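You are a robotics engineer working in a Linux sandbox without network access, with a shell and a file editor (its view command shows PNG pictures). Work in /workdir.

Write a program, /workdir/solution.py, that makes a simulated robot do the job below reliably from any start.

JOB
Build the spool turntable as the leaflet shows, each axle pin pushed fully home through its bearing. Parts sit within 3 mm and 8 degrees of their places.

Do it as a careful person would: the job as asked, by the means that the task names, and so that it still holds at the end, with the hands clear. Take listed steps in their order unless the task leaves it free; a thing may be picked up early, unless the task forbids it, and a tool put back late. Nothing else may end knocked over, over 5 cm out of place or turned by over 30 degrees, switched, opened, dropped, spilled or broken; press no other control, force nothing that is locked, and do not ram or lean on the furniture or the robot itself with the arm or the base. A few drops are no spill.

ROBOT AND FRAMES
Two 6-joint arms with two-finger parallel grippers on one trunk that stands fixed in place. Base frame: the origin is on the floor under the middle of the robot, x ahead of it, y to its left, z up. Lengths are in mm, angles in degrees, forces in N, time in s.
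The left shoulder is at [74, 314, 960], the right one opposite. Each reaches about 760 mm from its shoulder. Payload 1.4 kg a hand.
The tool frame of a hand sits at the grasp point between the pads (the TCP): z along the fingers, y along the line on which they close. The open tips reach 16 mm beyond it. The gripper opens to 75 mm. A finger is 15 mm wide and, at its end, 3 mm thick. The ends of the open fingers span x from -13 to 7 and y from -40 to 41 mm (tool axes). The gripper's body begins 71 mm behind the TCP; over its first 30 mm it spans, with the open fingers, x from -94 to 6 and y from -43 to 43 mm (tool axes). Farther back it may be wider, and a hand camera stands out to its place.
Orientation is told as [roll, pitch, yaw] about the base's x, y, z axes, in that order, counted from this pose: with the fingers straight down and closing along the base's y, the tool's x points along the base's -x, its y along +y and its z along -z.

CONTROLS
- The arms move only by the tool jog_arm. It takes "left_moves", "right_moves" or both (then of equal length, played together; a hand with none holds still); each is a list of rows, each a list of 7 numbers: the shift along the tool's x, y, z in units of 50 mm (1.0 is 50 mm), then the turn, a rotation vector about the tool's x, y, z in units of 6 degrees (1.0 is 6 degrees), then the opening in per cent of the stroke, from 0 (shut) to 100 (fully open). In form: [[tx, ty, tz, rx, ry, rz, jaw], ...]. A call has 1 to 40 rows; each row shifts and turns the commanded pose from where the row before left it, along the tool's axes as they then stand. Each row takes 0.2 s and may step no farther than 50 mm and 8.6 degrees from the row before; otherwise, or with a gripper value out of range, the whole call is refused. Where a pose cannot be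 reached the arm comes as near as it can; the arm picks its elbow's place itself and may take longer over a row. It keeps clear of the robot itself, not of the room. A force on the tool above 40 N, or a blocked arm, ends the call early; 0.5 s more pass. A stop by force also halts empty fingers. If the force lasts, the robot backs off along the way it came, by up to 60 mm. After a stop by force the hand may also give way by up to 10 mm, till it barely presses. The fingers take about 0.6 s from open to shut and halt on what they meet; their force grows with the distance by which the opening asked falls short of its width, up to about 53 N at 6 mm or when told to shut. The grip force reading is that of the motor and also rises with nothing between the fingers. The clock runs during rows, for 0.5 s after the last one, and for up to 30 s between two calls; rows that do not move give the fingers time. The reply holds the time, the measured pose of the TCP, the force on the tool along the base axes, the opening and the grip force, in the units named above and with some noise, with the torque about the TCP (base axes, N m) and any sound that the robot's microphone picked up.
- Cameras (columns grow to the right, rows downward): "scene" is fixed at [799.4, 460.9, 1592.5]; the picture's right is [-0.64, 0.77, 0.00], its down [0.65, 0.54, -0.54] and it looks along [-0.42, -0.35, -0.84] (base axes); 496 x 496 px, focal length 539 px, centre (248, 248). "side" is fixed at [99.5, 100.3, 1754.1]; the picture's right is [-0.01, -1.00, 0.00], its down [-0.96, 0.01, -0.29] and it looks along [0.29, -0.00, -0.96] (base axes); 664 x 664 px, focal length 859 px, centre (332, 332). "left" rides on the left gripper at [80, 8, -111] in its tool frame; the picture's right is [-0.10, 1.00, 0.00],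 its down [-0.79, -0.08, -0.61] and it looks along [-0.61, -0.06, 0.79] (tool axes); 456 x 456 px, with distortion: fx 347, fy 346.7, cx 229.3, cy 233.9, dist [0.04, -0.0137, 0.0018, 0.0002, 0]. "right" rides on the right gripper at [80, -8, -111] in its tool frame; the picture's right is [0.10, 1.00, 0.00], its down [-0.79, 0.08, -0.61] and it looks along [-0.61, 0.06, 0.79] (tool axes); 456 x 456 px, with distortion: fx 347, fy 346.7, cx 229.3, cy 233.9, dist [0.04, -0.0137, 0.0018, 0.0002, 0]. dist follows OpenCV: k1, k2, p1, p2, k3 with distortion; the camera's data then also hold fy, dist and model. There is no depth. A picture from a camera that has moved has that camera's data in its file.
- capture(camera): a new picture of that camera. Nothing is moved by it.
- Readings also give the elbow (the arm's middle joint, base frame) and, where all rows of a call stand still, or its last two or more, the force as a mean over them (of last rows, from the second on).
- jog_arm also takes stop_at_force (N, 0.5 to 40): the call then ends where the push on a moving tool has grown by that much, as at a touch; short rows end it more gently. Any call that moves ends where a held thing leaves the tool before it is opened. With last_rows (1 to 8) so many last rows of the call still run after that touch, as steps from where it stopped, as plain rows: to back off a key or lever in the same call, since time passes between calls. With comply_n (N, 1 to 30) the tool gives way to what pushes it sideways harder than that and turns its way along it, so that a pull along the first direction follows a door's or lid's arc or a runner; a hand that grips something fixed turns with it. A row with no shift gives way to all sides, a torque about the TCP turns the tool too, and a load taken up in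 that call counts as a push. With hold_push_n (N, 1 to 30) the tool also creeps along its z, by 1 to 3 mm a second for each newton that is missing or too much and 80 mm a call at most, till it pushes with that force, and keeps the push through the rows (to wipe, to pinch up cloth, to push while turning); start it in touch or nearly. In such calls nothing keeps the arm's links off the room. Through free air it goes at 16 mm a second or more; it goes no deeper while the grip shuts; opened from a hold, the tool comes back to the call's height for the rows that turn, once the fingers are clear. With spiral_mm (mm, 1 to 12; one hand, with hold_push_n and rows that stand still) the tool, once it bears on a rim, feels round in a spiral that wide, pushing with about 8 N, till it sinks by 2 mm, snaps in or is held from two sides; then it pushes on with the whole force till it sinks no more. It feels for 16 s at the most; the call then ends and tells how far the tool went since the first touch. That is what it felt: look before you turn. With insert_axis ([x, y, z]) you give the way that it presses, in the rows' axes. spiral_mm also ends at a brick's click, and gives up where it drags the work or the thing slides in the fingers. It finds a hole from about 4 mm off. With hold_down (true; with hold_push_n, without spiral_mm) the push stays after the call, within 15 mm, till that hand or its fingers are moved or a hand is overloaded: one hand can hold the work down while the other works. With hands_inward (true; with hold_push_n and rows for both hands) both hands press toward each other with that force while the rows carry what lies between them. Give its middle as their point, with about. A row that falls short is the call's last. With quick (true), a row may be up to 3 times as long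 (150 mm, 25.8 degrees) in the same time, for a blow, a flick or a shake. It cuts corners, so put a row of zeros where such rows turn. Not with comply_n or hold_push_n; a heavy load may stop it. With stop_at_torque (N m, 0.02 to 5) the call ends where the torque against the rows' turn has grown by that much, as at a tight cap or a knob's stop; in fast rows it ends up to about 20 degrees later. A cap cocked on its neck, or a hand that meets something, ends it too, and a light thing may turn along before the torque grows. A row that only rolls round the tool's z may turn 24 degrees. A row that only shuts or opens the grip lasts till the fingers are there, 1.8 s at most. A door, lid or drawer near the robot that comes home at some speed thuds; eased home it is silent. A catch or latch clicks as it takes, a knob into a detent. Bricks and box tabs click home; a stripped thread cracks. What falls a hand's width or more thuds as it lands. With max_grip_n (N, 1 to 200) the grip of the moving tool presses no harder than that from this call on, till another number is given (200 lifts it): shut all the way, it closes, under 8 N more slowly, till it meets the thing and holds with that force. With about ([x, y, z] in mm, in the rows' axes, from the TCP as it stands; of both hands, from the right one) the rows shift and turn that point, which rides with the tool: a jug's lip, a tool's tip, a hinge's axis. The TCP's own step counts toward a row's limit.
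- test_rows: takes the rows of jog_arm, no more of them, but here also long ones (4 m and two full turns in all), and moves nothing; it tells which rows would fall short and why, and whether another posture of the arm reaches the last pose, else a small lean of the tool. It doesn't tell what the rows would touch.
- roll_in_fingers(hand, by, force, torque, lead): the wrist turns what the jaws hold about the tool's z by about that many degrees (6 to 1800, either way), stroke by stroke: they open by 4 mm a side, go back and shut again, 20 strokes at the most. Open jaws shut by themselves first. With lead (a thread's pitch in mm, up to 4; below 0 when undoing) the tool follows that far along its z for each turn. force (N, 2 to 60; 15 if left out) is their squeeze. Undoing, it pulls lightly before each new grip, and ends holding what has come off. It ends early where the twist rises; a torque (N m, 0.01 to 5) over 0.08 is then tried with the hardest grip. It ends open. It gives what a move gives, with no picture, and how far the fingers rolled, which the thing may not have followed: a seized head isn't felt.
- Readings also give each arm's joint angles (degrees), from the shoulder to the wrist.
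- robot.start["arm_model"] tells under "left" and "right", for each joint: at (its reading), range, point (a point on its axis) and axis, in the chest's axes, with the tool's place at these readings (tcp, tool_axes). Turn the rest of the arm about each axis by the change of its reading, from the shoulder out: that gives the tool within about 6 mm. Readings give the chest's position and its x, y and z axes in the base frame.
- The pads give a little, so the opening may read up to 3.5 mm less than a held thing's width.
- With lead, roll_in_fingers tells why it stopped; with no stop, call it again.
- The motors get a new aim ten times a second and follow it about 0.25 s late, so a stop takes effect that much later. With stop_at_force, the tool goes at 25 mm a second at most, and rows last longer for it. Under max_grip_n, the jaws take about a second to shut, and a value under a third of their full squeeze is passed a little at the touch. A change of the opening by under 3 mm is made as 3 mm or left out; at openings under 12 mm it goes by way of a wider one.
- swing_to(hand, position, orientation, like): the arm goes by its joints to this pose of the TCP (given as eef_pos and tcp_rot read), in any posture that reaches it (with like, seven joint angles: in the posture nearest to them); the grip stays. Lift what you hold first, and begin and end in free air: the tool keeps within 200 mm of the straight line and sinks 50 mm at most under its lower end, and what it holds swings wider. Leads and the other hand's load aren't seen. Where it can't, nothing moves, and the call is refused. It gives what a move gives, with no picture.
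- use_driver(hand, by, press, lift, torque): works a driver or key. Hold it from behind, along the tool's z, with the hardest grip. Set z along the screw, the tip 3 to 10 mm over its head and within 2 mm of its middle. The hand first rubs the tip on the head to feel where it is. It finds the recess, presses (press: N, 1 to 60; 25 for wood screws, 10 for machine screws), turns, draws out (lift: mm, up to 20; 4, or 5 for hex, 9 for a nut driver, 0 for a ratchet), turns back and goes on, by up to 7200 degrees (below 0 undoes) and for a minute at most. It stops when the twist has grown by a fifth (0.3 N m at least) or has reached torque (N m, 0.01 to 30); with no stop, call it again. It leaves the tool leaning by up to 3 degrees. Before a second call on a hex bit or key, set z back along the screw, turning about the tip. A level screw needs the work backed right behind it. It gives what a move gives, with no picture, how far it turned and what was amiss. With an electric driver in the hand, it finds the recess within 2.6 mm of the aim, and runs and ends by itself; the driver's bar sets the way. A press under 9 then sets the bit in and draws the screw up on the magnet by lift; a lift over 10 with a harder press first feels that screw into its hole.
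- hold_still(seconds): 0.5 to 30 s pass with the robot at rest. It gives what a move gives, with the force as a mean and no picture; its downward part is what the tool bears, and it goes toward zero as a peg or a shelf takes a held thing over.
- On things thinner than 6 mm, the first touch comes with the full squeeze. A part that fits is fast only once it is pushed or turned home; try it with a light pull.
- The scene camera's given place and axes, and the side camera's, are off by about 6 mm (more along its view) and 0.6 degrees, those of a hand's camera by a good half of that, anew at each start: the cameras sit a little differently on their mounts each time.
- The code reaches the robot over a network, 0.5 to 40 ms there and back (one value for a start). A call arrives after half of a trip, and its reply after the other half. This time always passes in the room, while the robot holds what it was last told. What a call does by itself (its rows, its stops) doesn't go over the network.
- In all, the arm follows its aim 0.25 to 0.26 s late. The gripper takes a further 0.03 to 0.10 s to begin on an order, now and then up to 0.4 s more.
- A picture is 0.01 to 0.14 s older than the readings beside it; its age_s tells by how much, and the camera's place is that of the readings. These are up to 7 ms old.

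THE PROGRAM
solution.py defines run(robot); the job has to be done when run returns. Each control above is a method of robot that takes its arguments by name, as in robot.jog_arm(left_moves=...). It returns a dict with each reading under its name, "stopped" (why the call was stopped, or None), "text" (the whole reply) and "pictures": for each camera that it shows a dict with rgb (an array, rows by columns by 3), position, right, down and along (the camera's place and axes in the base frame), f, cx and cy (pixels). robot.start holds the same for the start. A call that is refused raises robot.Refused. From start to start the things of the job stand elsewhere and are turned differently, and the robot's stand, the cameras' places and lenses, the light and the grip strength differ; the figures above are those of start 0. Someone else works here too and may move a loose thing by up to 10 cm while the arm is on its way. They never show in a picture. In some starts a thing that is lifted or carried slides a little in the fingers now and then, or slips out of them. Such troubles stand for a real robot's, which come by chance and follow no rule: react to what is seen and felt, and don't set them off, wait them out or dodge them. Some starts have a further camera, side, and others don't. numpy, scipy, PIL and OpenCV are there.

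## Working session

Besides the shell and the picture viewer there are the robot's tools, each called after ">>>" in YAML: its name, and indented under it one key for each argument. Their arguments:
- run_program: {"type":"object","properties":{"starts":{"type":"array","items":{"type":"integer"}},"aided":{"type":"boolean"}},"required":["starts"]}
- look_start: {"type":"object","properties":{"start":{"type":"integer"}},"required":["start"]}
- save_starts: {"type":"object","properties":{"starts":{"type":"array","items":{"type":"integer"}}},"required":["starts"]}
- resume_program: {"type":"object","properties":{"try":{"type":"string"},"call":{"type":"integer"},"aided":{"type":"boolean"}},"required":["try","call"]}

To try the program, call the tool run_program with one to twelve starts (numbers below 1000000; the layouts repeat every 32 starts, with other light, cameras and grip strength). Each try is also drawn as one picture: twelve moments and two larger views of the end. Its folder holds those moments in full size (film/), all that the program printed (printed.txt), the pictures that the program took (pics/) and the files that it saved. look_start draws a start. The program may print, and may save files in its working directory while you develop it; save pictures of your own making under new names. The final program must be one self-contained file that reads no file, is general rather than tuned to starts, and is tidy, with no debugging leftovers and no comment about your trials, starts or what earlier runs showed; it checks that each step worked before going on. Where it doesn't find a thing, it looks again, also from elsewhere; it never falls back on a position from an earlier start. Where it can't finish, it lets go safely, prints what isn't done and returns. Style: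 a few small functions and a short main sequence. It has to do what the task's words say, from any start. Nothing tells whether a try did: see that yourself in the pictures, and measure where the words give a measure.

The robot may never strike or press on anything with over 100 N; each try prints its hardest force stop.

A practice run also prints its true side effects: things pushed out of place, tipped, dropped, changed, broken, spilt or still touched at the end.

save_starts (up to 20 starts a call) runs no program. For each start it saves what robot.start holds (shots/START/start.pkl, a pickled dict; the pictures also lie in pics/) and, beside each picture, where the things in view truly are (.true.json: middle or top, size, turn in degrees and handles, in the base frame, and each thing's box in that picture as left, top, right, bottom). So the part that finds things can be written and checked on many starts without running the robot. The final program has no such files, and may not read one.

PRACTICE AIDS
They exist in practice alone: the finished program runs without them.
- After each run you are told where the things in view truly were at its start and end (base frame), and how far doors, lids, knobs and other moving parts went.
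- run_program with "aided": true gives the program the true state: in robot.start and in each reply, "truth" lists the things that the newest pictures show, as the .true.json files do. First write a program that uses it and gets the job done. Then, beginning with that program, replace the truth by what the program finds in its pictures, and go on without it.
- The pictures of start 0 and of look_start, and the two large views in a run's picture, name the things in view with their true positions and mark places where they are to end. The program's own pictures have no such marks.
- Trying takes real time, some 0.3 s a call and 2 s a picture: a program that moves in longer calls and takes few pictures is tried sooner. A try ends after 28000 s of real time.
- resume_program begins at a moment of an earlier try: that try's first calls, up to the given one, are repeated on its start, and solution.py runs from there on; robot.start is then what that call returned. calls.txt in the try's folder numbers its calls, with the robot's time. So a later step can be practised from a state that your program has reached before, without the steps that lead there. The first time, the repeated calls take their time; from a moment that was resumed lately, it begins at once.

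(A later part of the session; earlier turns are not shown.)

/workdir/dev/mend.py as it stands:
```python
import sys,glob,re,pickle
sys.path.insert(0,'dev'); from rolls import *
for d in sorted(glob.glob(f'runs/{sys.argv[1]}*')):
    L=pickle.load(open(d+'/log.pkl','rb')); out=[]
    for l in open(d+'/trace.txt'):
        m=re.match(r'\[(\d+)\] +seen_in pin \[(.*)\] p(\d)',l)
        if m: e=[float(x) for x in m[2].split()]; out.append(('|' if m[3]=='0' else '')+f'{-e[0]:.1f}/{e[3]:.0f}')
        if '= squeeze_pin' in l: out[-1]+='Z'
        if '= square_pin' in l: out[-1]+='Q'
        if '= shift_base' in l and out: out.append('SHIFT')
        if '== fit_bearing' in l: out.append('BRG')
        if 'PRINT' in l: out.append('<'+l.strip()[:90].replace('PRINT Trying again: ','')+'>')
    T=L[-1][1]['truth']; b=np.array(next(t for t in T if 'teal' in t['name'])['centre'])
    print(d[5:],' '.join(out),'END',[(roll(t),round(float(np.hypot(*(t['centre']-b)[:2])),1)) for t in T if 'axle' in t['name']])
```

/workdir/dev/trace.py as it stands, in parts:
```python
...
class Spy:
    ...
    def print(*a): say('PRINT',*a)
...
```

>>> run_program:
  starts: [4005,3786,3862,3866,3871,3875]
  aided: true

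```text
start 4005: the program ran to its end; ended at 1435 s after 659 calls; force stops 0; side effects: none; picture: runs/041_start4005/film.png
truly, at the start (base frame, mm): teal turntable base middle [492.0, -71.0, 748.0], turned 126.0 degrees; skate bearing middle [637.0, 228.0, 750.0], turned -147.0 degrees; yellow axle pin middle [458.0, 224.0, 745.0], turned -108.0 degrees; skate bearing middle [635.0, 183.0, 750.0], turned -148.0 degrees; yellow axle pin middle [444.0, 181.0, 745.0], turned -108.0 degrees; skate bearing middle [634.0, 137.0, 750.0], turned -148.0 degrees; yellow axle pin middle [429.0, 137.0, 745.0], turned -108.0 degrees; skate bearing middle [633.0, 93.0, 751.0], turned -92.0 degrees; orange spool platter middle [508.0, -286.0, 746.0], turned -157.0 degrees; pin board middle [443.0, 181.0, 736.0], turned -108.0 degrees; bearing stand middle [635.0, 161.0, 741.0], turned -92.0 degrees
truly, at the end (base frame, mm): teal turntable base middle [461.0, -8.0, 748.0], turned 49.0 degrees; skate bearing middle [452.0, -53.0, 746.0], turned -11.0 degrees; yellow axle pin middle [451.0, -60.0, 747.0], turned -12.0 degrees; skate bearing middle [426.0, 22.0, 746.0], turned 49.0 degrees; yellow axle pin middle [421.0, 27.0, 747.0], turned -130.0 degrees; skate bearing middle [504.0, 7.0, 747.0], turned -71.0 degrees; yellow axle pin middle [511.0, 9.0, 747.0], turned 110.0 degrees; skate bearing middle [461.0, -8.0, 761.0], turned -109.0 degrees; orange spool platter middle [460.0, -7.0, 774.0], turned -123.0 degrees; pin board middle [443.0, 181.0, 736.0], turned -108.0 degrees; red scrap tray middle [560.0, 520.0, 741.0], turned -90.0 degrees

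start 3786: the program ran to its end; ended at 1189 s after 548 calls; force stops 0; side effects: none; picture: runs/041_start3786/film.png
truly, at the start (base frame, mm): teal turntable base middle [575.0, -143.0, 748.0], turned -94.0 degrees; skate bearing middle [589.0, 179.0, 750.0], turned -167.0 degrees; yellow axle pin middle [435.0, 160.0, 745.0], turned -113.0 degrees; skate bearing middle [573.0, 136.0, 750.0], turned -168.0 degrees; yellow axle pin middle [417.0, 118.0, 745.0], turned -113.0 degrees; skate bearing middle [556.0, 93.0, 750.0], turned -168.0 degrees; yellow axle pin middle [399.0, 75.0, 745.0], turned -113.0 degrees; skate bearing middle [541.0, 52.0, 751.0], turned -111.0 degrees; orange spool platter middle [502.0, -337.0, 746.0], turned -105.0 degrees; pin board middle [417.0, 118.0, 736.0], turned -113.0 degrees; bearing stand middle [565.0, 116.0, 741.0], turned -111.0 degrees
truly, at the end (base frame, mm): teal turntable base middle [447.0, -47.0, 748.0], turned 171.0 degrees; skate bearing middle [412.0, -18.0, 746.0], turned 51.0 degrees; yellow axle pin middle [439.0, -100.0, 747.0], turned -10.0 degrees; skate bearing middle [440.0, -92.0, 746.0], turned 171.0 degrees; yellow axle pin middle [406.0, -13.0, 747.0], turned -129.0 degrees; skate bearing middle [490.0, -31.0, 746.0], turned -69.0 degrees; yellow axle pin middle [497.0, -28.0, 747.0], turned 110.0 degrees; skate bearing middle [447.0, -47.0, 761.0], turned -125.0 degrees; orange spool platter middle [447.0, -47.0, 774.0], turned -70.0 degrees; red scrap tray middle [560.0, 470.0, 741.0], turned -90.0 degrees; pin board middle [417.0, 118.0, 736.0], turned -113.0 degrees; knurled collar middle [450.0, 650.0, 736.0], turned -90.0 degrees; blue silicone sock middle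 [520.0, 600.0, 744.0], turned -90.0 degrees

start 3862: the program ran to its end; ended at 1080 s after 495 calls; force stops 0; side effects: none; picture: runs/041_start3862/film.png
truly, at the start (base frame, mm): teal turntable base middle [493.0, -44.0, 748.0], turned -33.0 degrees; skate bearing middle [617.0, 287.0, 750.0], turned -141.0 degrees; yellow axle pin middle [474.0, 185.0, 745.0], turned -94.0 degrees; skate bearing middle [621.0, 241.0, 750.0], turned -141.0 degrees; yellow axle pin middle [471.0, 140.0, 745.0], turned -94.0 degrees; skate bearing middle [625.0, 195.0, 750.0], turned -142.0 degrees; yellow axle pin middle [468.0, 94.0, 745.0], turned -94.0 degrees; skate bearing middle [629.0, 151.0, 751.0], turned -85.0 degrees; orange spool platter middle [528.0, -281.0, 746.0], turned -23.0 degrees; knurled collar middle [450.0, 700.0, 736.0], turned -90.0 degrees; red scrap tray middle [560.0, 520.0, 741.0], turned -90.0 degrees; blue silicone sock middle [520.0, 650.0, 744.0], turned -90.0 degrees; pin board middle [470.0, 140.0, 736.0], turned -94.0 degrees
truly, at the end (base frame, mm): teal turntable base middle [457.0, -53.0, 748.0], turned 166.0 degrees; skate bearing middle [425.0, -21.0, 746.0], turned 46.0 degrees; yellow axle pin middle [445.0, -104.0, 746.0], turned -13.0 degrees; skate bearing middle [446.0, -97.0, 746.0], turned -14.0 degrees; yellow axle pin middle [419.0, -16.0, 747.0], turned -133.0 degrees; skate bearing middle [501.0, -40.0, 746.0], turned -74.0 degrees; yellow axle pin middle [508.0, -38.0, 747.0], turned 106.0 degrees; skate bearing middle [457.0, -52.0, 761.0], turned -112.0 degrees; orange spool platter middle [457.0, -52.0, 774.0], turned 7.0 degrees; pin board middle [470.0, 140.0, 736.0], turned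 -94.0 degrees; red scrap tray middle [560.0, 520.0, 741.0], turned -90.0 degrees; blue silicone sock middle [520.0, 650.0, 744.0], turned -90.0 degrees

start 3866: the program ran to its end; ended at 918 s after 433 calls; force stops 0; side effects: none; picture: runs/041_start3866/film.png
truly, at the start (base frame, mm): teal turntable base middle [533.0, 36.0, 748.0], turned -61.0 degrees; skate bearing middle [588.0, 336.0, 750.0], turned -136.0 degrees; yellow axle pin middle [453.0, 343.0, 745.0], turned -76.0 degrees; skate bearing middle [596.0, 290.0, 750.0], turned -137.0 degrees; yellow axle pin middle [464.0, 299.0, 745.0], turned -76.0 degrees; skate bearing middle [603.0, 245.0, 750.0], turned -138.0 degrees; yellow axle pin middle [476.0, 254.0, 745.0], turned -76.0 degrees; skate bearing middle [610.0, 202.0, 751.0], turned -81.0 degrees; orange spool platter middle [572.0, -215.0, 746.0], turned -58.0 degrees; pin board middle [464.0, 299.0, 736.0], turned -76.0 degrees; bearing stand middle [599.0, 269.0, 741.0], turned -81.0 degrees
truly, at the end (base frame, mm): teal turntable base middle [507.0, 38.0, 748.0], turned 61.0 degrees; skate bearing middle [467.0, 60.0, 747.0], turned 61.0 degrees; yellow axle pin middle [553.0, 66.0, 747.0], turned 121.0 degrees; skate bearing middle [546.0, 62.0, 746.0], turned 121.0 degrees; yellow axle pin middle [460.0, 64.0, 747.0], turned -118.0 degrees; skate bearing middle [508.0, -8.0, 746.0], turned 1.0 degrees; yellow axle pin middle [508.0, -15.0, 747.0], turned 1.0 degrees; skate bearing middle [507.0, 38.0, 761.0], turned -101.0 degrees; orange spool platter middle [507.0, 39.0, 774.0], turned -23.0 degrees; pin board middle [464.0, 299.0, 736.0], turned -76.0 degrees; bearing stand middle [599.0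, 270.0, 741.0], turned -81.0 degrees

start 3871: the program ran to its end; ended at 826 s after 386 calls; force stops 0; side effects: none; picture: runs/041_start3871/film.png
truly, at the start (base frame, mm): teal turntable base middle [444.0, -24.0, 748.0], turned 31.0 degrees; skate bearing middle [569.0, 278.0, 750.0], turned -144.0 degrees; yellow axle pin middle [401.0, 208.0, 745.0], turned -60.0 degrees; skate bearing middle [570.0, 232.0, 750.0], turned -145.0 degrees; yellow axle pin middle [424.0, 169.0, 745.0], turned -60.0 degrees; skate bearing middle [572.0, 186.0, 750.0], turned -145.0 degrees; yellow axle pin middle [447.0, 129.0, 745.0], turned -60.0 degrees; skate bearing middle [573.0, 142.0, 751.0], turned -88.0 degrees; orange spool platter middle [477.0, -243.0, 746.0], turned -126.0 degrees; knurled collar middle [400.0, 700.0, 736.0], turned -90.0 degrees; blue silicone sock middle [470.0, 650.0, 744.0], turned -90.0 degrees; red scrap tray middle [510.0, 520.0, 741.0], turned -90.0 degrees; orange cooling duct middle [560.0, 660.0, 748.0], turned -90.0 degrees; pin board middle [424.0, 168.0, 736.0], turned -60.0 degrees; winder leaflet middle [731.0, -240.0, 863.0], turned 90.0 degrees
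truly, at the end (base frame, mm): teal turntable base middle [404.0, -17.0, 748.0], turned -75.0 degrees; skate bearing middle [371.0, 15.0, 746.0], turned 45.0 degrees; yellow axle pin middle [391.0, -68.0, 747.0], turned -14.0 degrees; skate bearing middle [392.0, -61.0, 746.0], turned 165.0 degrees; yellow axle pin middle [366.0, 20.0, 747.0], turned -134.0 degrees; skate bearing middle [448.0, -5.0, 746.0], turned -75.0 degrees; yellow axle pin middle [455.0, -3.0, 747.0], turned 106.0 degrees; skate bearing middle [404.0, -17.0, 761.0], turned -112.0 degrees; orange spool platter middle [404.0, -17.0, 774.0], turned -91.0 degrees; pin board middle [424.0, 168.0, 736.0], turned -60.0 degrees; red scrap tray middle [510.0, 520.0, 741.0], turned -90.0 degrees; bearing stand middle [572.0, 210.0, 741.0], turned -88.0 degrees; orange cooling duct middle [560.0, 660.0, 748.0], turned -90.0 degrees

start 3875: the program ran to its end; ended at 919 s after 438 calls; force stops 0; side effects: none; picture: runs/041_start3875/film.png
truly, at the start (base frame, mm): teal turntable base middle [378.0, 39.0, 748.0], turned 131.0 degrees; skate bearing middle [512.0, 267.0, 750.0], turned -131.0 degrees; yellow axle pin middle [383.0, 294.0, 745.0], turned -72.0 degrees; skate bearing middle [524.0, 222.0, 750.0], turned -131.0 degrees; yellow axle pin middle [398.0, 250.0, 745.0], turned -72.0 degrees; skate bearing middle [536.0, 178.0, 750.0], turned -132.0 degrees; yellow axle pin middle [412.0, 207.0, 745.0], turned -72.0 degrees; skate bearing middle [547.0, 135.0, 751.0], turned -75.0 degrees; orange spool platter middle [486.0, -201.0, 746.0], turned 19.0 degrees; pin board middle [397.0, 250.0, 736.0], turned -72.0 degrees; bearing stand middle [530.0,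 201.0, 741.0], turned -75.0 degrees; red scrap tray middle [510.0, 570.0, 741.0], turned -90.0 degrees; turntable leaflet middle [729.0, 235.0, 863.0], turned -90.0 degrees; winder leaflet middle [731.0, -190.0, 863.0], turned 90.0 degrees
truly, at the end (base frame, mm): teal turntable base middle [437.0, 39.0, 748.0], turned -62.0 degrees; skate bearing middle [398.0, 63.0, 746.0], turned 58.0 degrees; yellow axle pin middle [483.0, 64.0, 747.0], turned 118.0 degrees; skate bearing middle [477.0, 61.0, 746.0], turned -62.0 degrees; yellow axle pin middle [392.0, 67.0, 747.0], turned -122.0 degrees; skate bearing middle [435.0, -6.0, 746.0], turned 178.0 degrees; yellow axle pin middle [435.0, -14.0, 747.0], turned -2.0 degrees; skate bearing middle [436.0, 39.0, 761.0], turned -89.0 degrees; orange spool platter middle [436.0, 39.0, 774.0], turned 48.0 degrees; pin board middle [397.0, 250.0, 736.0], turned -72.0 degrees; red scrap tray middle [510.0, 570.0, 741.0], turned -90.0 degrees; bearing stand middle [529.0, 201.0, 741.0], turned -75.0 degrees; blue silicone sock middle [470.0, 700.0, 744.0], turned -90.0 degrees; knurled collar middle [400.0, 750.0, 736.0], turned -90.0 degrees
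```

```bash
cd /workdir && python3 dev/mend.py 041 | head -120; ls; ls src
```

```text
041_start3786 <[12] the base is not where it was.> SHIFT SHIFT <[64] the base is not where it was.> <[109] the bearing stand is not where it was.> <[139] the pin board is not where it was.> SHIFT <[181] injected drop.> SHIFT <[198] stopped in row 30 (right hand): the held thing left the tool; th> SHIFT |1.4/1Z <[285] the base is not where it was.> |0.5/1 1.0/21Z 1.9/-13Z |0.8/3 0.9/17Z 0.9/-2 |0.8/4 0.4/17Q 0.8/-12Q |0.8/4 0.6/1 0.8/2 BRG |0.8/11Q 0.6/1 0.6/4 |0.8/-3 0.7/1 0.6/4 <[476] the platter is not where it was.> <[490] stopped in row 6 (right hand): the held thing left the tool; the> <[506] stopped in row 7 (right hand): the held thing left the tool; the> <[511] the platter is not where it was.> END [(0, 53.6), (3, 53.3), (3, 53.5)]
041_start3862 <[26] the bearing stand is not where it was.> SHIFT <[155] injected drop.> SHIFT SHIFT |1.5/5Z 2.2/17Z 1.3/-13Z |0.4/11Q 1.0/16Z 0.8/-12Q |0.8/-14Q 0.6/-12Q 0.6/6 |0.8/4 0.6/30Q 0.6/7Q |0.7/6 0.9/1 0.5/3 BRG |0.8/7 0.8/1 0.5/3 <[452] the platter is not where it was.> END [(8, 52.4), (3, 53.0), (3, 53.2)]
041_start3866 <[14] the base is not where it was.> SHIFT SHIFT SHIFT <[196] injected drop.> SHIFT |2.1/2Z 0.7/-16Z 1.7/-10Z |0.9/-0 0.7/-16Q 0.7/-18Q |1.0/-0 0.6/-6 1.0/6 BRG <[333] the bearing stand is not where it was.> |0.9/-0 0.5/-6 1.0/7 <[395] stopped in row 7 (right hand): the held thing left the tool; the> END [(3, 53.9), (1, 53.7), (3, 53.0)]
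041_start3871 <[10] the base is not where it was.> SHIFT <[98] the bearing stand is not where it was.> SHIFT SHIFT <[218] injected drop.> SHIFT |1.3/-3Z 0.1/16Q 1.9/4Z |0.2/-4 0.0/1 0.3/5 BRG |0.1/-3 0.8/2 0.3/6 END [(2, 52.6), (3, 53.0), (0, 52.9)]
041_start3875 <[10] the base is not where it was.> SHIFT <[30] the bearing stand is not where it was.> SHIFT <[155] injected drop.> SHIFT SHIFT <[216] the pin board is not where it was.> |1.3/13Z 2.0/6Z 1.1/-13Z |0.7/12Q 0.3/4 0.2/-13Q |0.8/1 0.3/4 0.7/3 BRG |0.9/2 0.4/5 0.7/3 <[384] the platter is not where it was.> END [(3, 52.4), (8, 53.0), (3, 53.0)]
041_start4005 <[85] the bearing stand is not where it was.> SHIFT SHIFT <[207] injected drop.> SHIFT <[229] the pin board is not where it was.> |0.0/-10Q <[272] the base is not where it was.> |2.1/-11Z 0.9/2Z 2.6/19Z |1.5/-11Z 0.3/16Q 0.1/19Q |0.7/-10Q 0.2/2 0.5/-9Q |1.0/-1 <[402] the base is not where it was.> |0.9/-0Z 0.4/3 0.6/0Z |1.1/-9Z 0.4/16Q 0.5/12Q |1.2/-10Z 0.3/5 0.3/-5 |0.8/-10Q 0.4/5 0.2/-4 |1.0/1 0.4/5 0.3/-4 BRG |1.0/-1 0.3/5 0.3/-4 <[607] the platter is not where it was.> <[621] stopped in row 7 (right hand): the held thing left the tool; the> END [(3, 53.0), (8, 53.2), (5, 52.8)]
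dev
mk.sh
pics
runs
shots
solution.py
src
src_v1
src_v10
src_v2
src_v3
src_v4
src_v5
src_v6
src_v7
src_v7pre
src_v8
src_v9
src_v9pre
start0
stats.py
a_geometry.py
b_shapes.py
c_vision.py
d_arm.py
e_hands.py
f_steps.py
g_main.py
```

```bash
cd /workdir && rm -rf src_v11 && cp -r src src_v11 && cat src/[a-g]_*.py > solution.py && python3 -m py_compile solution.py && wc solution.py && awk 'length>120' solution.py | wc -l && grep -n -i "truth\|debug\|open(\|imwrite\|pickle" solution.py
```

```text
 1366  8303 65002 solution.py
0
```

>>> run_program:
  starts: [4013,4014,4015,4016,4017,4018,4019,4020,4021,4022,4023,4024]
  aided: false

```text
start 4013: the program ran to its end; ended at 951 s after 441 calls; force stops 0; side effects: none; picture: runs/042_start4013/film.png
truly, at the start (base frame, mm): teal turntable base middle [449.0, -52.0, 748.0], turned -29.0 degrees; skate bearing middle [574.0, 211.0, 750.0], turned -160.0 degrees; yellow axle pin middle [375.0, 243.0, 745.0], turned -93.0 degrees; skate bearing middle [563.0, 167.0, 750.0], turned -161.0 degrees; yellow axle pin middle [372.0, 197.0, 745.0], turned -93.0 degrees; skate bearing middle [552.0, 122.0, 750.0], turned -161.0 degrees; yellow axle pin middle [370.0, 151.0, 745.0], turned -93.0 degrees; skate bearing middle [541.0, 79.0, 751.0], turned -104.0 degrees; orange spool platter middle [495.0, -252.0, 746.0], turned 171.0 degrees; pin board middle [372.0, 197.0, 736.0], turned -93.0 degrees; bearing stand middle [557.0, 145.0, 741.0], turned -104.0 degrees; turntable leaflet middle [729.0, 185.0, 863.0], turned -90.0 degrees; red scrap tray middle [510.0, 520.0, 741.0], turned -90.0 degrees
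truly, at the end (base frame, mm): teal turntable base middle [408.0, -4.0, 748.0], turned 166.0 degrees; skate bearing middle [375.0, 28.0, 746.0], turned 45.0 degrees; yellow axle pin middle [395.0, -56.0, 747.0], turned -12.0 degrees; skate bearing middle [397.0, -48.0, 746.0], turned -14.0 degrees; yellow axle pin middle [370.0, 33.0, 747.0], turned -133.0 degrees; skate bearing middle [452.0, 9.0, 747.0], turned 106.0 degrees; yellow axle pin middle [459.0, 10.0, 747.0], turned 105.0 degrees; skate bearing middle [408.0, -4.0, 761.0], turned -121.0 degrees; orange spool platter middle [408.0, -4.0, 774.0], turned -143.0 degrees; pin board middle [372.0, 197.0, 736.0], turned -93.0 degrees; red scrap tray middle [510.0, 520.0, 741.0], turned -90.0 degrees; blue silicone sock middle [470.0, 650.0, 744.0], turned -90.0 degrees; knurled collar middle [400.0, 700.0, 736.0], turned -90.0 degrees; bearing stand middle [557.0, 145.0, 741.0], turned -104.0 degrees
Trying again: the platter is not where it was.

start 4014: the program ran to its end; ended at 1051 s after 483 calls; force stops 0; side effects: none; picture: runs/042_start4014/film.png
truly, at the start (base frame, mm): teal turntable base middle [386.0, -46.0, 748.0], turned -107.0 degrees; skate bearing middle [508.0, 99.0, 750.0], turned -131.0 degrees; yellow axle pin middle [341.0, 192.0, 745.0], turned -77.0 degrees; skate bearing middle [520.0, 54.0, 750.0], turned -131.0 degrees; yellow axle pin middle [351.0, 147.0, 745.0], turned -77.0 degrees; skate bearing middle [532.0, 10.0, 750.0], turned -132.0 degrees; yellow axle pin middle [361.0, 102.0, 745.0], turned -77.0 degrees; skate bearing middle [544.0, -32.0, 751.0], turned -75.0 degrees; orange spool platter middle [487.0, -339.0, 746.0], turned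 -44.0 degrees; pin board middle [351.0, 147.0, 736.0], turned -77.0 degrees; bearing stand middle [526.0, 33.0, 741.0], turned -75.0 degrees; turntable leaflet middle [729.0, 135.0, 863.0], turned -90.0 degrees; red scrap tray middle [510.0, 470.0, 741.0], turned -90.0 degrees; winder leaflet middle [731.0, -290.0, 863.0], turned 90.0 degrees
truly, at the end (base frame, mm): teal turntable base middle [421.0, -37.0, 748.0], turned 45.0 degrees; skate bearing middle [466.0, -25.0, 746.0], turned 106.0 degrees; yellow axle pin middle [473.0, -23.0, 747.0], turned 103.0 degrees; skate bearing middle [388.0, -4.0, 746.0], turned 45.0 degrees; yellow axle pin middle [384.0, 1.0, 747.0], turned -136.0 degrees; skate bearing middle [409.0, -80.0, 746.0], turned 164.0 degrees; yellow axle pin middle [407.0, -88.0, 747.0], turned -14.0 degrees; skate bearing middle [421.0, -36.0, 761.0], turned -84.0 degrees; orange spool platter middle [421.0, -36.0, 774.0], turned -3.0 degrees; pin board middle [351.0, 147.0, 736.0], turned -77.0 degrees; red scrap tray middle [510.0, 470.0, 741.0], turned -90.0 degrees; blue silicone sock middle [470.0, 600.0, 744.0], turned -90.0 degrees; knurled collar middle [400.0, 650.0, 736.0], turned -90.0 degrees; orange cooling duct middle [560.0, 610.0, 748.0], turned -90.0 degrees

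start 4015: the program ran to its end; ended at 1185 s after 545 calls; force stops 0; side effects: none; picture: runs/042_start4015/film.png
truly, at the start (base frame, mm): teal turntable base middle [537.0, 15.0, 748.0], turned 29.0 degrees; skate bearing middle [583.0, 331.0, 750.0], turned -147.0 degrees; yellow axle pin middle [486.0, 255.0, 745.0], turned -115.0 degrees; skate bearing middle [582.0, 285.0, 750.0], turned -148.0 degrees; yellow axle pin middle [467.0, 213.0, 745.0], turned -115.0 degrees; skate bearing middle [580.0, 239.0, 750.0], turned -148.0 degrees; yellow axle pin middle [447.0, 171.0, 745.0], turned -115.0 degrees; skate bearing middle [579.0, 195.0, 751.0], turned -92.0 degrees; orange spool platter middle [555.0, -168.0, 746.0], turned 165.0 degrees; pin board middle [466.0, 213.0, 736.0], turned -115.0 degrees
truly, at the end (base frame, mm): teal turntable base middle [503.0, 9.0, 748.0], turned 172.0 degrees; skate bearing middle [467.0, 37.0, 746.0], turned -128.0 degrees; yellow axle pin middle [552.0, 29.0, 747.0], turned 112.0 degrees; skate bearing middle [545.0, 27.0, 746.0], turned 112.0 degrees; yellow axle pin middle [461.0, 42.0, 747.0], turned -127.0 degrees; skate bearing middle [497.0, -36.0, 747.0], turned -8.0 degrees; yellow axle pin middle [496.0, -44.0, 747.0], turned -7.0 degrees; skate bearing middle [503.0, 9.0, 761.0], turned -114.0 degrees; orange spool platter middle [503.0, 10.0, 774.0], turned -177.0 degrees; pin board middle [466.0, 213.0, 736.0], turned -115.0 degrees; bearing stand middle [580.0, 263.0, 741.0], turned -92.0 degrees; red scrap tray middle [610.0, 570.0, 741.0], turned -90.0 degrees

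start 4016: the program ran to its end; ended at 844 s after 385 calls; force stops 0; side effects: none; picture: runs/042_start4016/film.png
truly, at the start (base frame, mm): teal turntable base middle [431.0, 129.0, 748.0], turned -114.0 degrees; skate bearing middle [483.0, 427.0, 750.0], turned -127.0 degrees; yellow axle pin middle [371.0, 433.0, 745.0], turned -81.0 degrees; skate bearing middle [498.0, 384.0, 750.0], turned -127.0 degrees; yellow axle pin middle [378.0, 388.0, 745.0], turned -81.0 degrees; skate bearing middle [513.0, 340.0, 750.0], turned -128.0 degrees; yellow axle pin middle [386.0, 342.0, 745.0], turned -81.0 degrees; skate bearing middle [527.0, 298.0, 751.0], turned -71.0 degrees; orange spool platter middle [457.0, -101.0, 746.0], turned 4.0 degrees; pin board middle [378.0, 388.0, 736.0], turned -81.0 degrees; bearing stand middle [505.0, 363.0, 741.0], turned -71.0 degrees; turntable leaflet middle [679.0, 335.0, 863.0], turned -90.0 degrees; red scrap tray middle [460.0, 670.0, 741.0], turned -90.0 degrees
truly, at the end (base frame, mm): teal turntable base middle [441.0, 81.0, 748.0], turned 180.0 degrees; skate bearing middle [402.0, 104.0, 746.0], turned -120.0 degrees; yellow axle pin middle [441.0, 29.0, 747.0], turned 0.0 degrees; skate bearing middle [441.0, 36.0, 746.0], turned 180.0 degrees; yellow axle pin middle [395.0, 108.0, 747.0], turned -121.0 degrees; skate bearing middle [481.0, 104.0, 746.0], turned 120.0 degrees; yellow axle pin middle [487.0, 108.0, 747.0], turned 119.0 degrees; skate bearing middle [441.0, 81.0, 761.0], turned -100.0 degrees; orange spool platter middle [441.0, 81.0, 774.0], turned 22.0 degrees; pin board middle [378.0, 388.0, 736.0], turned -81.0 degrees; bearing stand middle [505.0, 363.0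, 741.0], turned -71.0 degrees; red scrap tray middle [460.0, 670.0, 741.0], turned -90.0 degrees; turntable leaflet middle [679.0, 335.0, 863.0], turned -90.0 degrees

start 4017: the program ran to its end; ended at 805 s after 369 calls; force stops 0; side effects: none; picture: runs/042_start4017/film.png
truly, at the start (base frame, mm): teal turntable base middle [465.0, 146.0, 748.0], turned 110.0 degrees; skate bearing middle [660.0, 279.0, 750.0], turned -168.0 degrees; yellow axle pin middle [478.0, 389.0, 745.0], turned -90.0 degrees; skate bearing middle [643.0, 236.0, 750.0], turned -168.0 degrees; yellow axle pin middle [478.0, 343.0, 745.0], turned -90.0 degrees; skate bearing middle [626.0, 193.0, 750.0], turned -169.0 degrees; yellow axle pin middle [478.0, 297.0, 745.0], turned -90.0 degrees; skate bearing middle [609.0, 152.0, 751.0], turned -112.0 degrees; orange spool platter middle [523.0, -93.0, 746.0], turned 27.0 degrees; pin board middle [477.0, 343.0, 736.0], turned -90.0 degrees; bearing stand middle [635.0, 215.0, 741.0], turned -112.0 degrees; red scrap tray middle [610.0, 670.0, 741.0], turned -90.0 degrees
truly, at the end (base frame, mm): teal turntable base middle [493.0, 80.0, 748.0], turned -56.0 degrees; skate bearing middle [452.0, 100.0, 746.0], turned 63.0 degrees; yellow axle pin middle [497.0, 27.0, 747.0], turned 4.0 degrees; skate bearing middle [496.0, 34.0, 747.0], turned -177.0 degrees; yellow axle pin middle [446.0, 103.0, 747.0], turned -117.0 degrees; skate bearing middle [532.0, 105.0, 746.0], turned -57.0 degrees; yellow axle pin middle [538.0, 109.0, 747.0], turned 124.0 degrees; skate bearing middle [493.0, 80.0, 761.0], turned -124.0 degrees; orange spool platter middle [493.0, 80.0, 774.0], turned 45.0 degrees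; pin board middle [477.0, 343.0, 736.0], turned -90.0 degrees

start 4018: the program ran to its end; ended at 939 s after 423 calls; force stops 0; side effects: none; picture: runs/042_start4018/film.png
truly, at the start (base frame, mm): teal turntable base middle [423.0, 21.0, 748.0], turned 99.0 degrees; skate bearing middle [482.0, 324.0, 750.0], turned -142.0 degrees; yellow axle pin middle [358.0, 286.0, 745.0], turned -92.0 degrees; skate bearing middle [484.0, 279.0, 750.0], turned -143.0 degrees; yellow axle pin middle [356.0, 240.0, 745.0], turned -92.0 degrees; skate bearing middle [487.0, 233.0, 750.0], turned -143.0 degrees; yellow axle pin middle [354.0, 194.0, 745.0], turned -92.0 degrees; skate bearing middle [489.0, 189.0, 751.0], turned -87.0 degrees; orange spool platter middle [462.0, -200.0, 746.0], turned -156.0 degrees; pin board middle [356.0, 240.0, 736.0], turned -92.0 degrees; bearing stand middle [486.0, 257.0, 741.0], turned -87.0 degrees; red scrap tray middle [510.0, 570.0, 741.0], turned -90.0 degrees; turntable leaflet middle [729.0, 235.0, 863.0], turned -90.0 degrees
truly, at the end (base frame, mm): teal turntable base middle [420.0, -12.0, 748.0], turned 163.0 degrees; skate bearing middle [464.0, -2.0, 746.0], turned 105.0 degrees; yellow axle pin middle [471.0, 0.0, 747.0], turned 105.0 degrees; skate bearing middle [388.0, 21.0, 746.0], turned -137.0 degrees; yellow axle pin middle [383.0, 26.0, 747.0], turned -137.0 degrees; skate bearing middle [406.0, -56.0, 746.0], turned 163.0 degrees; yellow axle pin middle [404.0, -63.0, 747.0], turned -16.0 degrees; skate bearing middle [420.0, -13.0, 761.0], turned -116.0 degrees; orange spool platter middle [420.0, -13.0, 774.0], turned -130.0 degrees; pin board middle [356.0, 240.0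, 736.0], turned -92.0 degrees; bearing stand middle [485.0, 256.0, 741.0], turned -87.0 degrees; red scrap tray middle [510.0, 570.0, 741.0], turned -90.0 degrees; blue silicone sock middle [470.0, 700.0, 744.0], turned -90.0 degrees
Trying again: the base is not where it was.

start 4019: the program ran to its end; ended at 1030 s after 487 calls; force stops 0; side effects: none; picture: runs/042_start4019/film.png
truly, at the start (base frame, mm): teal turntable base middle [344.0, 65.0, 748.0], turned 122.0 degrees; skate bearing middle [532.0, 249.0, 750.0], turned -166.0 degrees; yellow axle pin middle [303.0, 315.0, 745.0], turned -93.0 degrees; skate bearing middle [517.0, 206.0, 750.0], turned -166.0 degrees; yellow axle pin middle [301.0, 269.0, 745.0], turned -93.0 degrees; skate bearing middle [501.0, 163.0, 750.0], turned -167.0 degrees; yellow axle pin middle [298.0, 223.0, 745.0], turned -93.0 degrees; skate bearing middle [486.0, 121.0, 751.0], turned -110.0 degrees; orange spool platter middle [370.0, -216.0, 746.0], turned 168.0 degrees; pin board middle [300.0, 269.0, 736.0], turned -93.0 degrees; bearing stand middle [509.0, 185.0, 741.0], turned -110.0 degrees; turntable leaflet middle [679.0, 285.0, 863.0], turned -90.0 degrees
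truly, at the end (base frame, mm): teal turntable base middle [406.0, -14.0, 748.0], turned 50.0 degrees; skate bearing middle [371.0, 16.0, 746.0], turned -129.0 degrees; yellow axle pin middle [396.0, -66.0, 747.0], turned -11.0 degrees; skate bearing middle [398.0, -58.0, 746.0], turned -10.0 degrees; yellow axle pin middle [365.0, 21.0, 747.0], turned -130.0 degrees; skate bearing middle [448.0, 2.0, 746.0], turned -70.0 degrees; yellow axle pin middle [455.0, 5.0, 747.0], turned 110.0 degrees; skate bearing middle [405.0, -14.0, 761.0], turned -124.0 degrees; orange spool platter middle [405.0, -14.0, 774.0], turned -169.0 degrees; pin board middle [300.0, 269.0, 736.0], turned -93.0 degrees; bearing stand middle [508.0, 185.0, 741.0], turned -110.0 degrees; red scrap tray middle [460.0, 620.0, 741.0], turned -90.0 degrees; turntable leaflet middle [679.0, 285.0, 863.0], turned -90.0 degrees

start 4020: the program ran to its end; ended at 985 s after 453 calls; force stops 0; side effects: none; picture: runs/042_start4020/film.png
truly, at the start (base frame, mm): teal turntable base middle [515.0, -32.0, 748.0], turned -64.0 degrees; skate bearing middle [557.0, 327.0, 750.0], turned -152.0 degrees; yellow axle pin middle [398.0, 332.0, 745.0], turned -57.0 degrees; skate bearing middle [552.0, 281.0, 750.0], turned -153.0 degrees; yellow axle pin middle [423.0, 293.0, 745.0], turned -57.0 degrees; skate bearing middle [547.0, 235.0, 750.0], turned -154.0 degrees; yellow axle pin middle [448.0, 255.0, 745.0], turned -57.0 degrees; skate bearing middle [542.0, 191.0, 751.0], turned -97.0 degrees; orange spool platter middle [521.0, -234.0, 746.0], turned 80.0 degrees; pin board middle [422.0, 293.0, 736.0], turned -57.0 degrees; red scrap tray middle [560.0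, 620.0, 741.0], turned -90.0 degrees; knurled collar middle [450.0, 800.0, 736.0], turned -90.0 degrees; blue silicone sock middle [520.0, 750.0, 744.0], turned -90.0 degrees
truly, at the end (base frame, mm): teal turntable base middle [445.0, 34.0, 748.0], turned 58.0 degrees; skate bearing middle [407.0, 58.0, 746.0], turned 58.0 degrees; yellow axle pin middle [492.0, 59.0, 747.0], turned 118.0 degrees; skate bearing middle [486.0, 55.0, 746.0], turned -63.0 degrees; yellow axle pin middle [400.0, 62.0, 747.0], turned -122.0 degrees; skate bearing middle [444.0, -12.0, 747.0], turned 8.0 degrees; yellow axle pin middle [443.0, -19.0, 747.0], turned -2.0 degrees; skate bearing middle [445.0, 34.0, 761.0], turned -117.0 degrees; orange spool platter middle [445.0, 34.0, 774.0], turned 109.0 degrees; pin board middle [422.0, 293.0, 736.0], turned -57.0 degrees; bearing stand middle [548.0, 258.0, 741.0], turned -97.0 degrees; red scrap tray middle [560.0, 620.0, 741.0], turned -90.0 degrees

start 4021: the program ran to its end; ended at 929 s after 428 calls; force stops 0; side effects: none; picture: runs/042_start4021/film.png
truly, at the start (base frame, mm): teal turntable base middle [538.0, 36.0, 748.0], turned -158.0 degrees; skate bearing middle [666.0, 208.0, 750.0], turned -146.0 degrees; yellow axle pin middle [456.0, 279.0, 745.0], turned -64.0 degrees; skate bearing middle [666.0, 162.0, 750.0], turned -146.0 degrees; yellow axle pin middle [476.0, 237.0, 745.0], turned -64.0 degrees; skate bearing middle [666.0, 116.0, 750.0], turned -147.0 degrees; yellow axle pin middle [496.0, 196.0, 745.0], turned -64.0 degrees; skate bearing middle [666.0, 72.0, 751.0], turned -90.0 degrees; orange spool platter middle [529.0, -253.0, 746.0], turned -23.0 degrees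; pin board middle [476.0, 237.0, 736.0], turned -64.0 degrees; bearing stand middle [666.0, 140.0, 741.0], turned -90.0 degrees
truly, at the end (base frame, mm): teal turntable base middle [501.0, 30.0, 748.0], turned 59.0 degrees; skate bearing middle [462.0, 54.0, 746.0], turned 59.0 degrees; yellow axle pin middle [500.0, -23.0, 747.0], turned -1.0 degrees; skate bearing middle [500.0, -16.0, 746.0], turned -1.0 degrees; yellow axle pin middle [456.0, 57.0, 747.0], turned -122.0 degrees; skate bearing middle [541.0, 52.0, 747.0], turned -61.0 degrees; yellow axle pin middle [547.0, 55.0, 747.0], turned 118.0 degrees; skate bearing middle [501.0, 30.0, 761.0], turned -101.0 degrees; orange spool platter middle [501.0, 30.0, 774.0], turned 8.0 degrees; pin board middle [476.0, 237.0, 736.0], turned -64.0 degrees; red scrap tray middle [610.0, 570.0, 741.0], turned -90.0 degrees

start 4022: the program ran to its end; ended at 1017 s after 459 calls; force stops 0; side effects: none; picture: runs/042_start4022/film.png
truly, at the start (base frame, mm): teal turntable base middle [493.0, -44.0, 748.0], turned -33.0 degrees; skate bearing middle [617.0, 287.0, 750.0], turned -141.0 degrees; yellow axle pin middle [474.0, 185.0, 745.0], turned -94.0 degrees; skate bearing middle [621.0, 241.0, 750.0], turned -141.0 degrees; yellow axle pin middle [471.0, 140.0, 745.0], turned -94.0 degrees; skate bearing middle [625.0, 195.0, 750.0], turned -142.0 degrees; yellow axle pin middle [468.0, 94.0, 745.0], turned -94.0 degrees; skate bearing middle [629.0, 151.0, 751.0], turned -85.0 degrees; orange spool platter middle [528.0, -281.0, 746.0], turned -23.0 degrees; knurled collar middle [450.0, 700.0, 736.0], turned -90.0 degrees; blue silicone sock middle [520.0, 650.0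, 744.0], turned -90.0 degrees; red scrap tray middle [560.0, 520.0, 741.0], turned -90.0 degrees; orange cooling duct middle [610.0, 660.0, 748.0], turned -90.0 degrees; pin board middle [470.0, 140.0, 736.0], turned -94.0 degrees
truly, at the end (base frame, mm): teal turntable base middle [458.0, -48.0, 748.0], turned 48.0 degrees; skate bearing middle [502.0, -35.0, 746.0], turned -72.0 degrees; yellow axle pin middle [508.0, -32.0, 747.0], turned 109.0 degrees; skate bearing middle [424.0, -17.0, 746.0], turned -132.0 degrees; yellow axle pin middle [419.0, -13.0, 747.0], turned -131.0 degrees; skate bearing middle [448.0, -93.0, 746.0], turned 167.0 degrees; yellow axle pin middle [447.0, -101.0, 747.0], turned -13.0 degrees; skate bearing middle [458.0, -48.0, 761.0], turned -112.0 degrees; orange spool platter middle [457.0, -48.0, 774.0], turned 7.0 degrees; pin board middle [470.0, 140.0, 736.0], turned -94.0 degrees; red scrap tray middle [560.0, 520.0, 741.0], turned -90.0 degrees; blue silicone sock middle [520.0, 650.0, 744.0], turned -90.0 degrees; knurled collar middle [450.0, 700.0, 736.0], turned -90.0 degrees

start 4023: the program ran to its end; ended at 1024 s after 481 calls; force stops 0; side effects: none; picture: runs/042_start4023/film.png
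truly, at the start (base frame, mm): teal turntable base middle [401.0, 114.0, 748.0], turned 158.0 degrees; skate bearing middle [438.0, 407.0, 750.0], turned -124.0 degrees; yellow axle pin middle [327.0, 367.0, 745.0], turned -109.0 degrees; skate bearing middle [455.0, 365.0, 750.0], turned -124.0 degrees; yellow axle pin middle [312.0, 324.0, 745.0], turned -109.0 degrees; skate bearing middle [472.0, 322.0, 750.0], turned -125.0 degrees; yellow axle pin middle [297.0, 280.0, 745.0], turned -109.0 degrees; skate bearing middle [489.0, 281.0, 751.0], turned -68.0 degrees; orange spool platter middle [392.0, -134.0, 746.0], turned -65.0 degrees; pin board middle [311.0, 324.0, 736.0], turned -109.0 degrees; bearing stand middle [463.0, 344.0, 741.0], turned -68.0 degrees; turntable leaflet middle [679.0, 335.0, 863.0], turned -90.0 degrees; red scrap tray middle [460.0, 670.0, 741.0], turned -90.0 degrees
truly, at the end (base frame, mm): teal turntable base middle [399.0, 89.0, 748.0], turned 55.0 degrees; skate bearing middle [361.0, 115.0, 746.0], turned 55.0 degrees; yellow axle pin middle [394.0, 37.0, 747.0], turned -5.0 degrees; skate bearing middle [395.0, 44.0, 746.0], turned 175.0 degrees; yellow axle pin middle [356.0, 119.0, 747.0], turned -125.0 degrees; skate bearing middle [440.0, 109.0, 746.0], turned 118.0 degrees; yellow axle pin middle [447.0, 112.0, 747.0], turned 116.0 degrees; skate bearing middle [399.0, 90.0, 761.0], turned -97.0 degrees; orange spool platter middle [398.0, 90.0, 774.0], turned -44.0 degrees; pin board middle [311.0, 324.0, 736.0], turned -109.0 degrees; bearing stand middle [463.0, 343.0, 741.0], turned -68.0 degrees; red scrap tray middle [460.0, 670.0, 741.0], turned -90.0 degrees; turntable leaflet middle [679.0, 335.0,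 863.0], turned -90.0 degrees

start 4024: the program ran to its end; ended at 939 s after 436 calls; force stops 0; side effects: none; picture: runs/042_start4024/film.png
truly, at the start (base frame, mm): teal turntable base middle [418.0, 76.0, 748.0], turned -103.0 degrees; skate bearing middle [556.0, 368.0, 750.0], turned -155.0 degrees; yellow axle pin middle [443.0, 311.0, 745.0], turned -108.0 degrees; skate bearing middle [549.0, 322.0, 750.0], turned -156.0 degrees; yellow axle pin middle [428.0, 267.0, 745.0], turned -108.0 degrees; skate bearing middle [541.0, 277.0, 750.0], turned -156.0 degrees; yellow axle pin middle [414.0, 223.0, 745.0], turned -108.0 degrees; skate bearing middle [534.0, 234.0, 751.0], turned -99.0 degrees; orange spool platter middle [453.0, -127.0, 746.0], turned -75.0 degrees; pin board middle [428.0, 267.0, 736.0], turned -108.0 degrees; bearing stand middle [545.0, 301.0, 741.0], turned -99.0 degrees; red scrap tray middle [510.0, 620.0, 741.0], turned -90.0 degrees; turntable leaflet middle [729.0, 285.0, 863.0], turned -90.0 degrees
truly, at the end (base frame, mm): teal turntable base middle [420.0, 66.0, 748.0], turned 176.0 degrees; skate bearing middle [382.0, 92.0, 746.0], turned -124.0 degrees; yellow axle pin middle [416.0, 13.0, 746.0], turned -4.0 degrees; skate bearing middle [417.0, 20.0, 746.0], turned -4.0 degrees; yellow axle pin middle [376.0, 96.0, 746.0], turned -125.0 degrees; skate bearing middle [462.0, 86.0, 746.0], turned 116.0 degrees; yellow axle pin middle [469.0, 89.0, 747.0], turned 113.0 degrees; skate bearing middle [420.0, 66.0, 761.0], turned -126.0 degrees; orange spool platter middle [419.0, 66.0, 774.0], turned -54.0 degrees; pin board middle [428.0, 267.0, 736.0], turned -108.0 degrees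; bearing stand middle [544.0, 301.0, 741.0], turned -100.0 degrees; red scrap tray middle [510.0, 620.0, 741.0], turned -90.0 degrees
Trying again: stopped in row 7 (right hand): the held thing left the tool; the commanded pose is now the measured one.
Trying again: stopped in row 10 (right hand): the held thing left the tool; the commanded pose is now the measured one.
Trying again: the base is not where it was.
```

```bash
cd /workdir && ls runs/042_start4013 && ls runs/042_start4013/pics | tail -8 && ls runs/042_start4013/film && cat dev/mont.py && cat > /tmp/chk.py <<'E'
import numpy as np
D={4013:((408,-4,166),[(375,28,45),(397,-48,-14),(452,9,106)],[(395,-56,-12),(370,33,-133),(459,10,105)],(408,-4),(408,-4)),
4014:((421,-37,45),[(466,-25,106),(388,-4,45),(409,-80,164)],[(473,-23,103),(384,1,-136),(407,-88,-14)],(421,-36),(421,-36)),
4015:((503,9,172),[(467,37,-128),(545,27,112),(497,-36,-8)],[(552,29,112),(461,42,-127),(496,-44,-7)],(503,9),(503,10)),
4016:((441,81,180),[(402,104,-120),(441,36,180),(481,104,120)],[(441,29,0),(395,108,-121),(487,108,119)],(441,81),(441,81)),
4017:((493,80,-56),[(452,100,63),(496,34,-177),(532,105,-57)],[(497,27,4),(446,103,-117),(538,109,124)],(493,80),(493,80)),
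4018:((420,-12,163),[(464,-2,105),(388,21,-137),(406,-56,163)],[(471,0,105),(383,26,-137),(404,-63,-16)],(420,-13),(420,-13)),
4019:((406,-14,50),[(371,16,-129),(398,-58,-10),(448,2,-70)],[(396,-66,-11),(365,21,-130),(455,5,110)],(405,-14),(405,-14)),
4020:((445,34,58),[(407,58,58),(486,55,-63),(444,-12,8)],[(492,59,118),(400,62,-122),(443,-19,-2)],(445,34),(445,34)),
4021:((501,30,59),[(462,54,59),(500,-16,-1),(541,52,-61)],[(500,-23,-1),(456,57,-122),(547,55,118)],(501,30),(501,30)),
4022:((458,-48,48),[(502,-35,-72),(424,-17,-132),(448,-93,167)],[(508,-32,109),(419,-13,-131),(447,-101,-13)],(458,-48),(457,-48)),
4023:((399,89,55),[(361,115,55),(395,44,175),(440,109,118)],[(394,37,-5),(356,119,-125),(447,112,116)],(399,90),(398,90)),
4024:((420,66,176),[(382,92,-124),(417,20,-4),(462,86,116)],[(416,13,-4),(376,96,-125),(469,89,113)],(420,66),(419,66))}
for s,(b,w,p,f,t) in D.items():
    r=lambda q:round(float(np.hypot(q[0]-b[0],q[1]-b[1])),1)
    a=lambda q:(q[2]-b[2]+30)%60-30
    print(s,'wheels',[(r(q),a(q)) for q in w],'pins',[(r(q),a(q)) for q in p],'flat',r(f),'platter',r(t))
E
python3 /tmp/chk.py
```

```text
calls.txt
film
film.png
pics
printed.txt
solution.py
484_left.json
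484_left.png
486_left.json
486_left.png
488_left.json
488_left.png
491_left.json
491_left.png
00_0s.png
01_49s.png
02_76s.png
03_118s.png
04_169s.png
05_220s.png
06_311s.png
07_387s.png
08_534s.png
09_737s.png
10_823s.png
11_951s.png
import sys,cv2,numpy as np
def mont(files,out,cols=3,scale=1.0,crop=None):
    ims=[]
    for f in files:
        m=cv2.imread(f) if isinstance(f,str) else f
        if crop: m=m[crop[1]:crop[3],crop[0]:crop[2]]
        m=cv2.resize(m,None,fx=scale,fy=scale,interpolation=cv2.INTER_CUBIC)
        if isinstance(f,str): cv2.putText(m,f.split('/')[-1][:-4],(3,14),0,0.5,(255,0,255),1)
        ims.append(m)
    h=max(m.shape[0] for m in ims);w=max(m.shape[1] for m in ims)
    rows=(len(ims)+cols-1)//cols
    W=np.zeros((h*rows,w*cols,3),np.uint8)
    for i,m in enumerate(ims): W[h*(i//cols):h*(i//cols)+m.shape[0],w*(i%cols):w*(i%cols)+m.shape[1]]=m
    cv2.imwrite(out,W)
if __name__=='__main__':
    mont(sys.argv[4:],sys.argv[1],int(sys.argv[2]),float(sys.argv[3]))
4013 wheels [(46.0, -1), (45.4, 0), (45.9, 0)] pins [(53.6, 2), (53.0, 1), (52.9, -1)] flat 0.0 platter 0.0
4014 wheels [(46.6, 1), (46.7, 0), (44.6, -1)] pins [(53.9, -2), (53.0, -1), (52.9, 1)] flat 1.0 platter 1.0
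4015 wheels [(45.6, 0), (45.7, 0), (45.4, 0)] pins [(52.9, 0), (53.4, 1), (53.5, 1)] flat 0.0 platter 1.0
4016 wheels [(45.3, 0), (45.0, 0), (46.1, 0)] pins [(52.0, 0), (53.3, -1), (53.3, -1)] flat 0.0 platter 0.0
4017 wheels [(45.6, -1), (46.1, -1), (46.3, -1)] pins [(53.2, 0), (52.3, -1), (53.5, 0)] flat 0.0 platter 0.0
4018 wheels [(45.1, 2), (46.0, 0), (46.2, 0)] pins [(52.4, 2), (53.0, 0), (53.5, 1)] flat 1.0 platter 1.0
4019 wheels [(46.1, 1), (44.7, 0), (44.9, 0)] pins [(53.0, -1), (53.9, 0), (52.6, 0)] flat 1.0 platter 1.0
4020 wheels [(44.9, 0), (46.1, -1), (46.0, 10)] pins [(53.2, 0), (53.0, 0), (53.0, 0)] flat 0.0 platter 0.0
4021 wheels [(45.8, 0), (46.0, 0), (45.7, 0)] pins [(53.0, 0), (52.5, -1), (52.4, -1)] flat 0.0 platter 0.0
4022 wheels [(45.9, 0), (46.0, 0), (46.1, -1)] pins [(52.5, 1), (52.4, 1), (54.1, -1)] flat 0.0 platter 1.0
4023 wheels [(46.0, 0), (45.2, 0), (45.6, 3)] pins [(52.2, 0), (52.4, 0), (53.2, 1)] flat 1.0 platter 1.4
4024 wheels [(46.0, 0), (46.1, 0), (46.5, 0)] pins [(53.2, 0), (53.3, -1), (54.1, -3)] flat 0.0 platter 1.0
```

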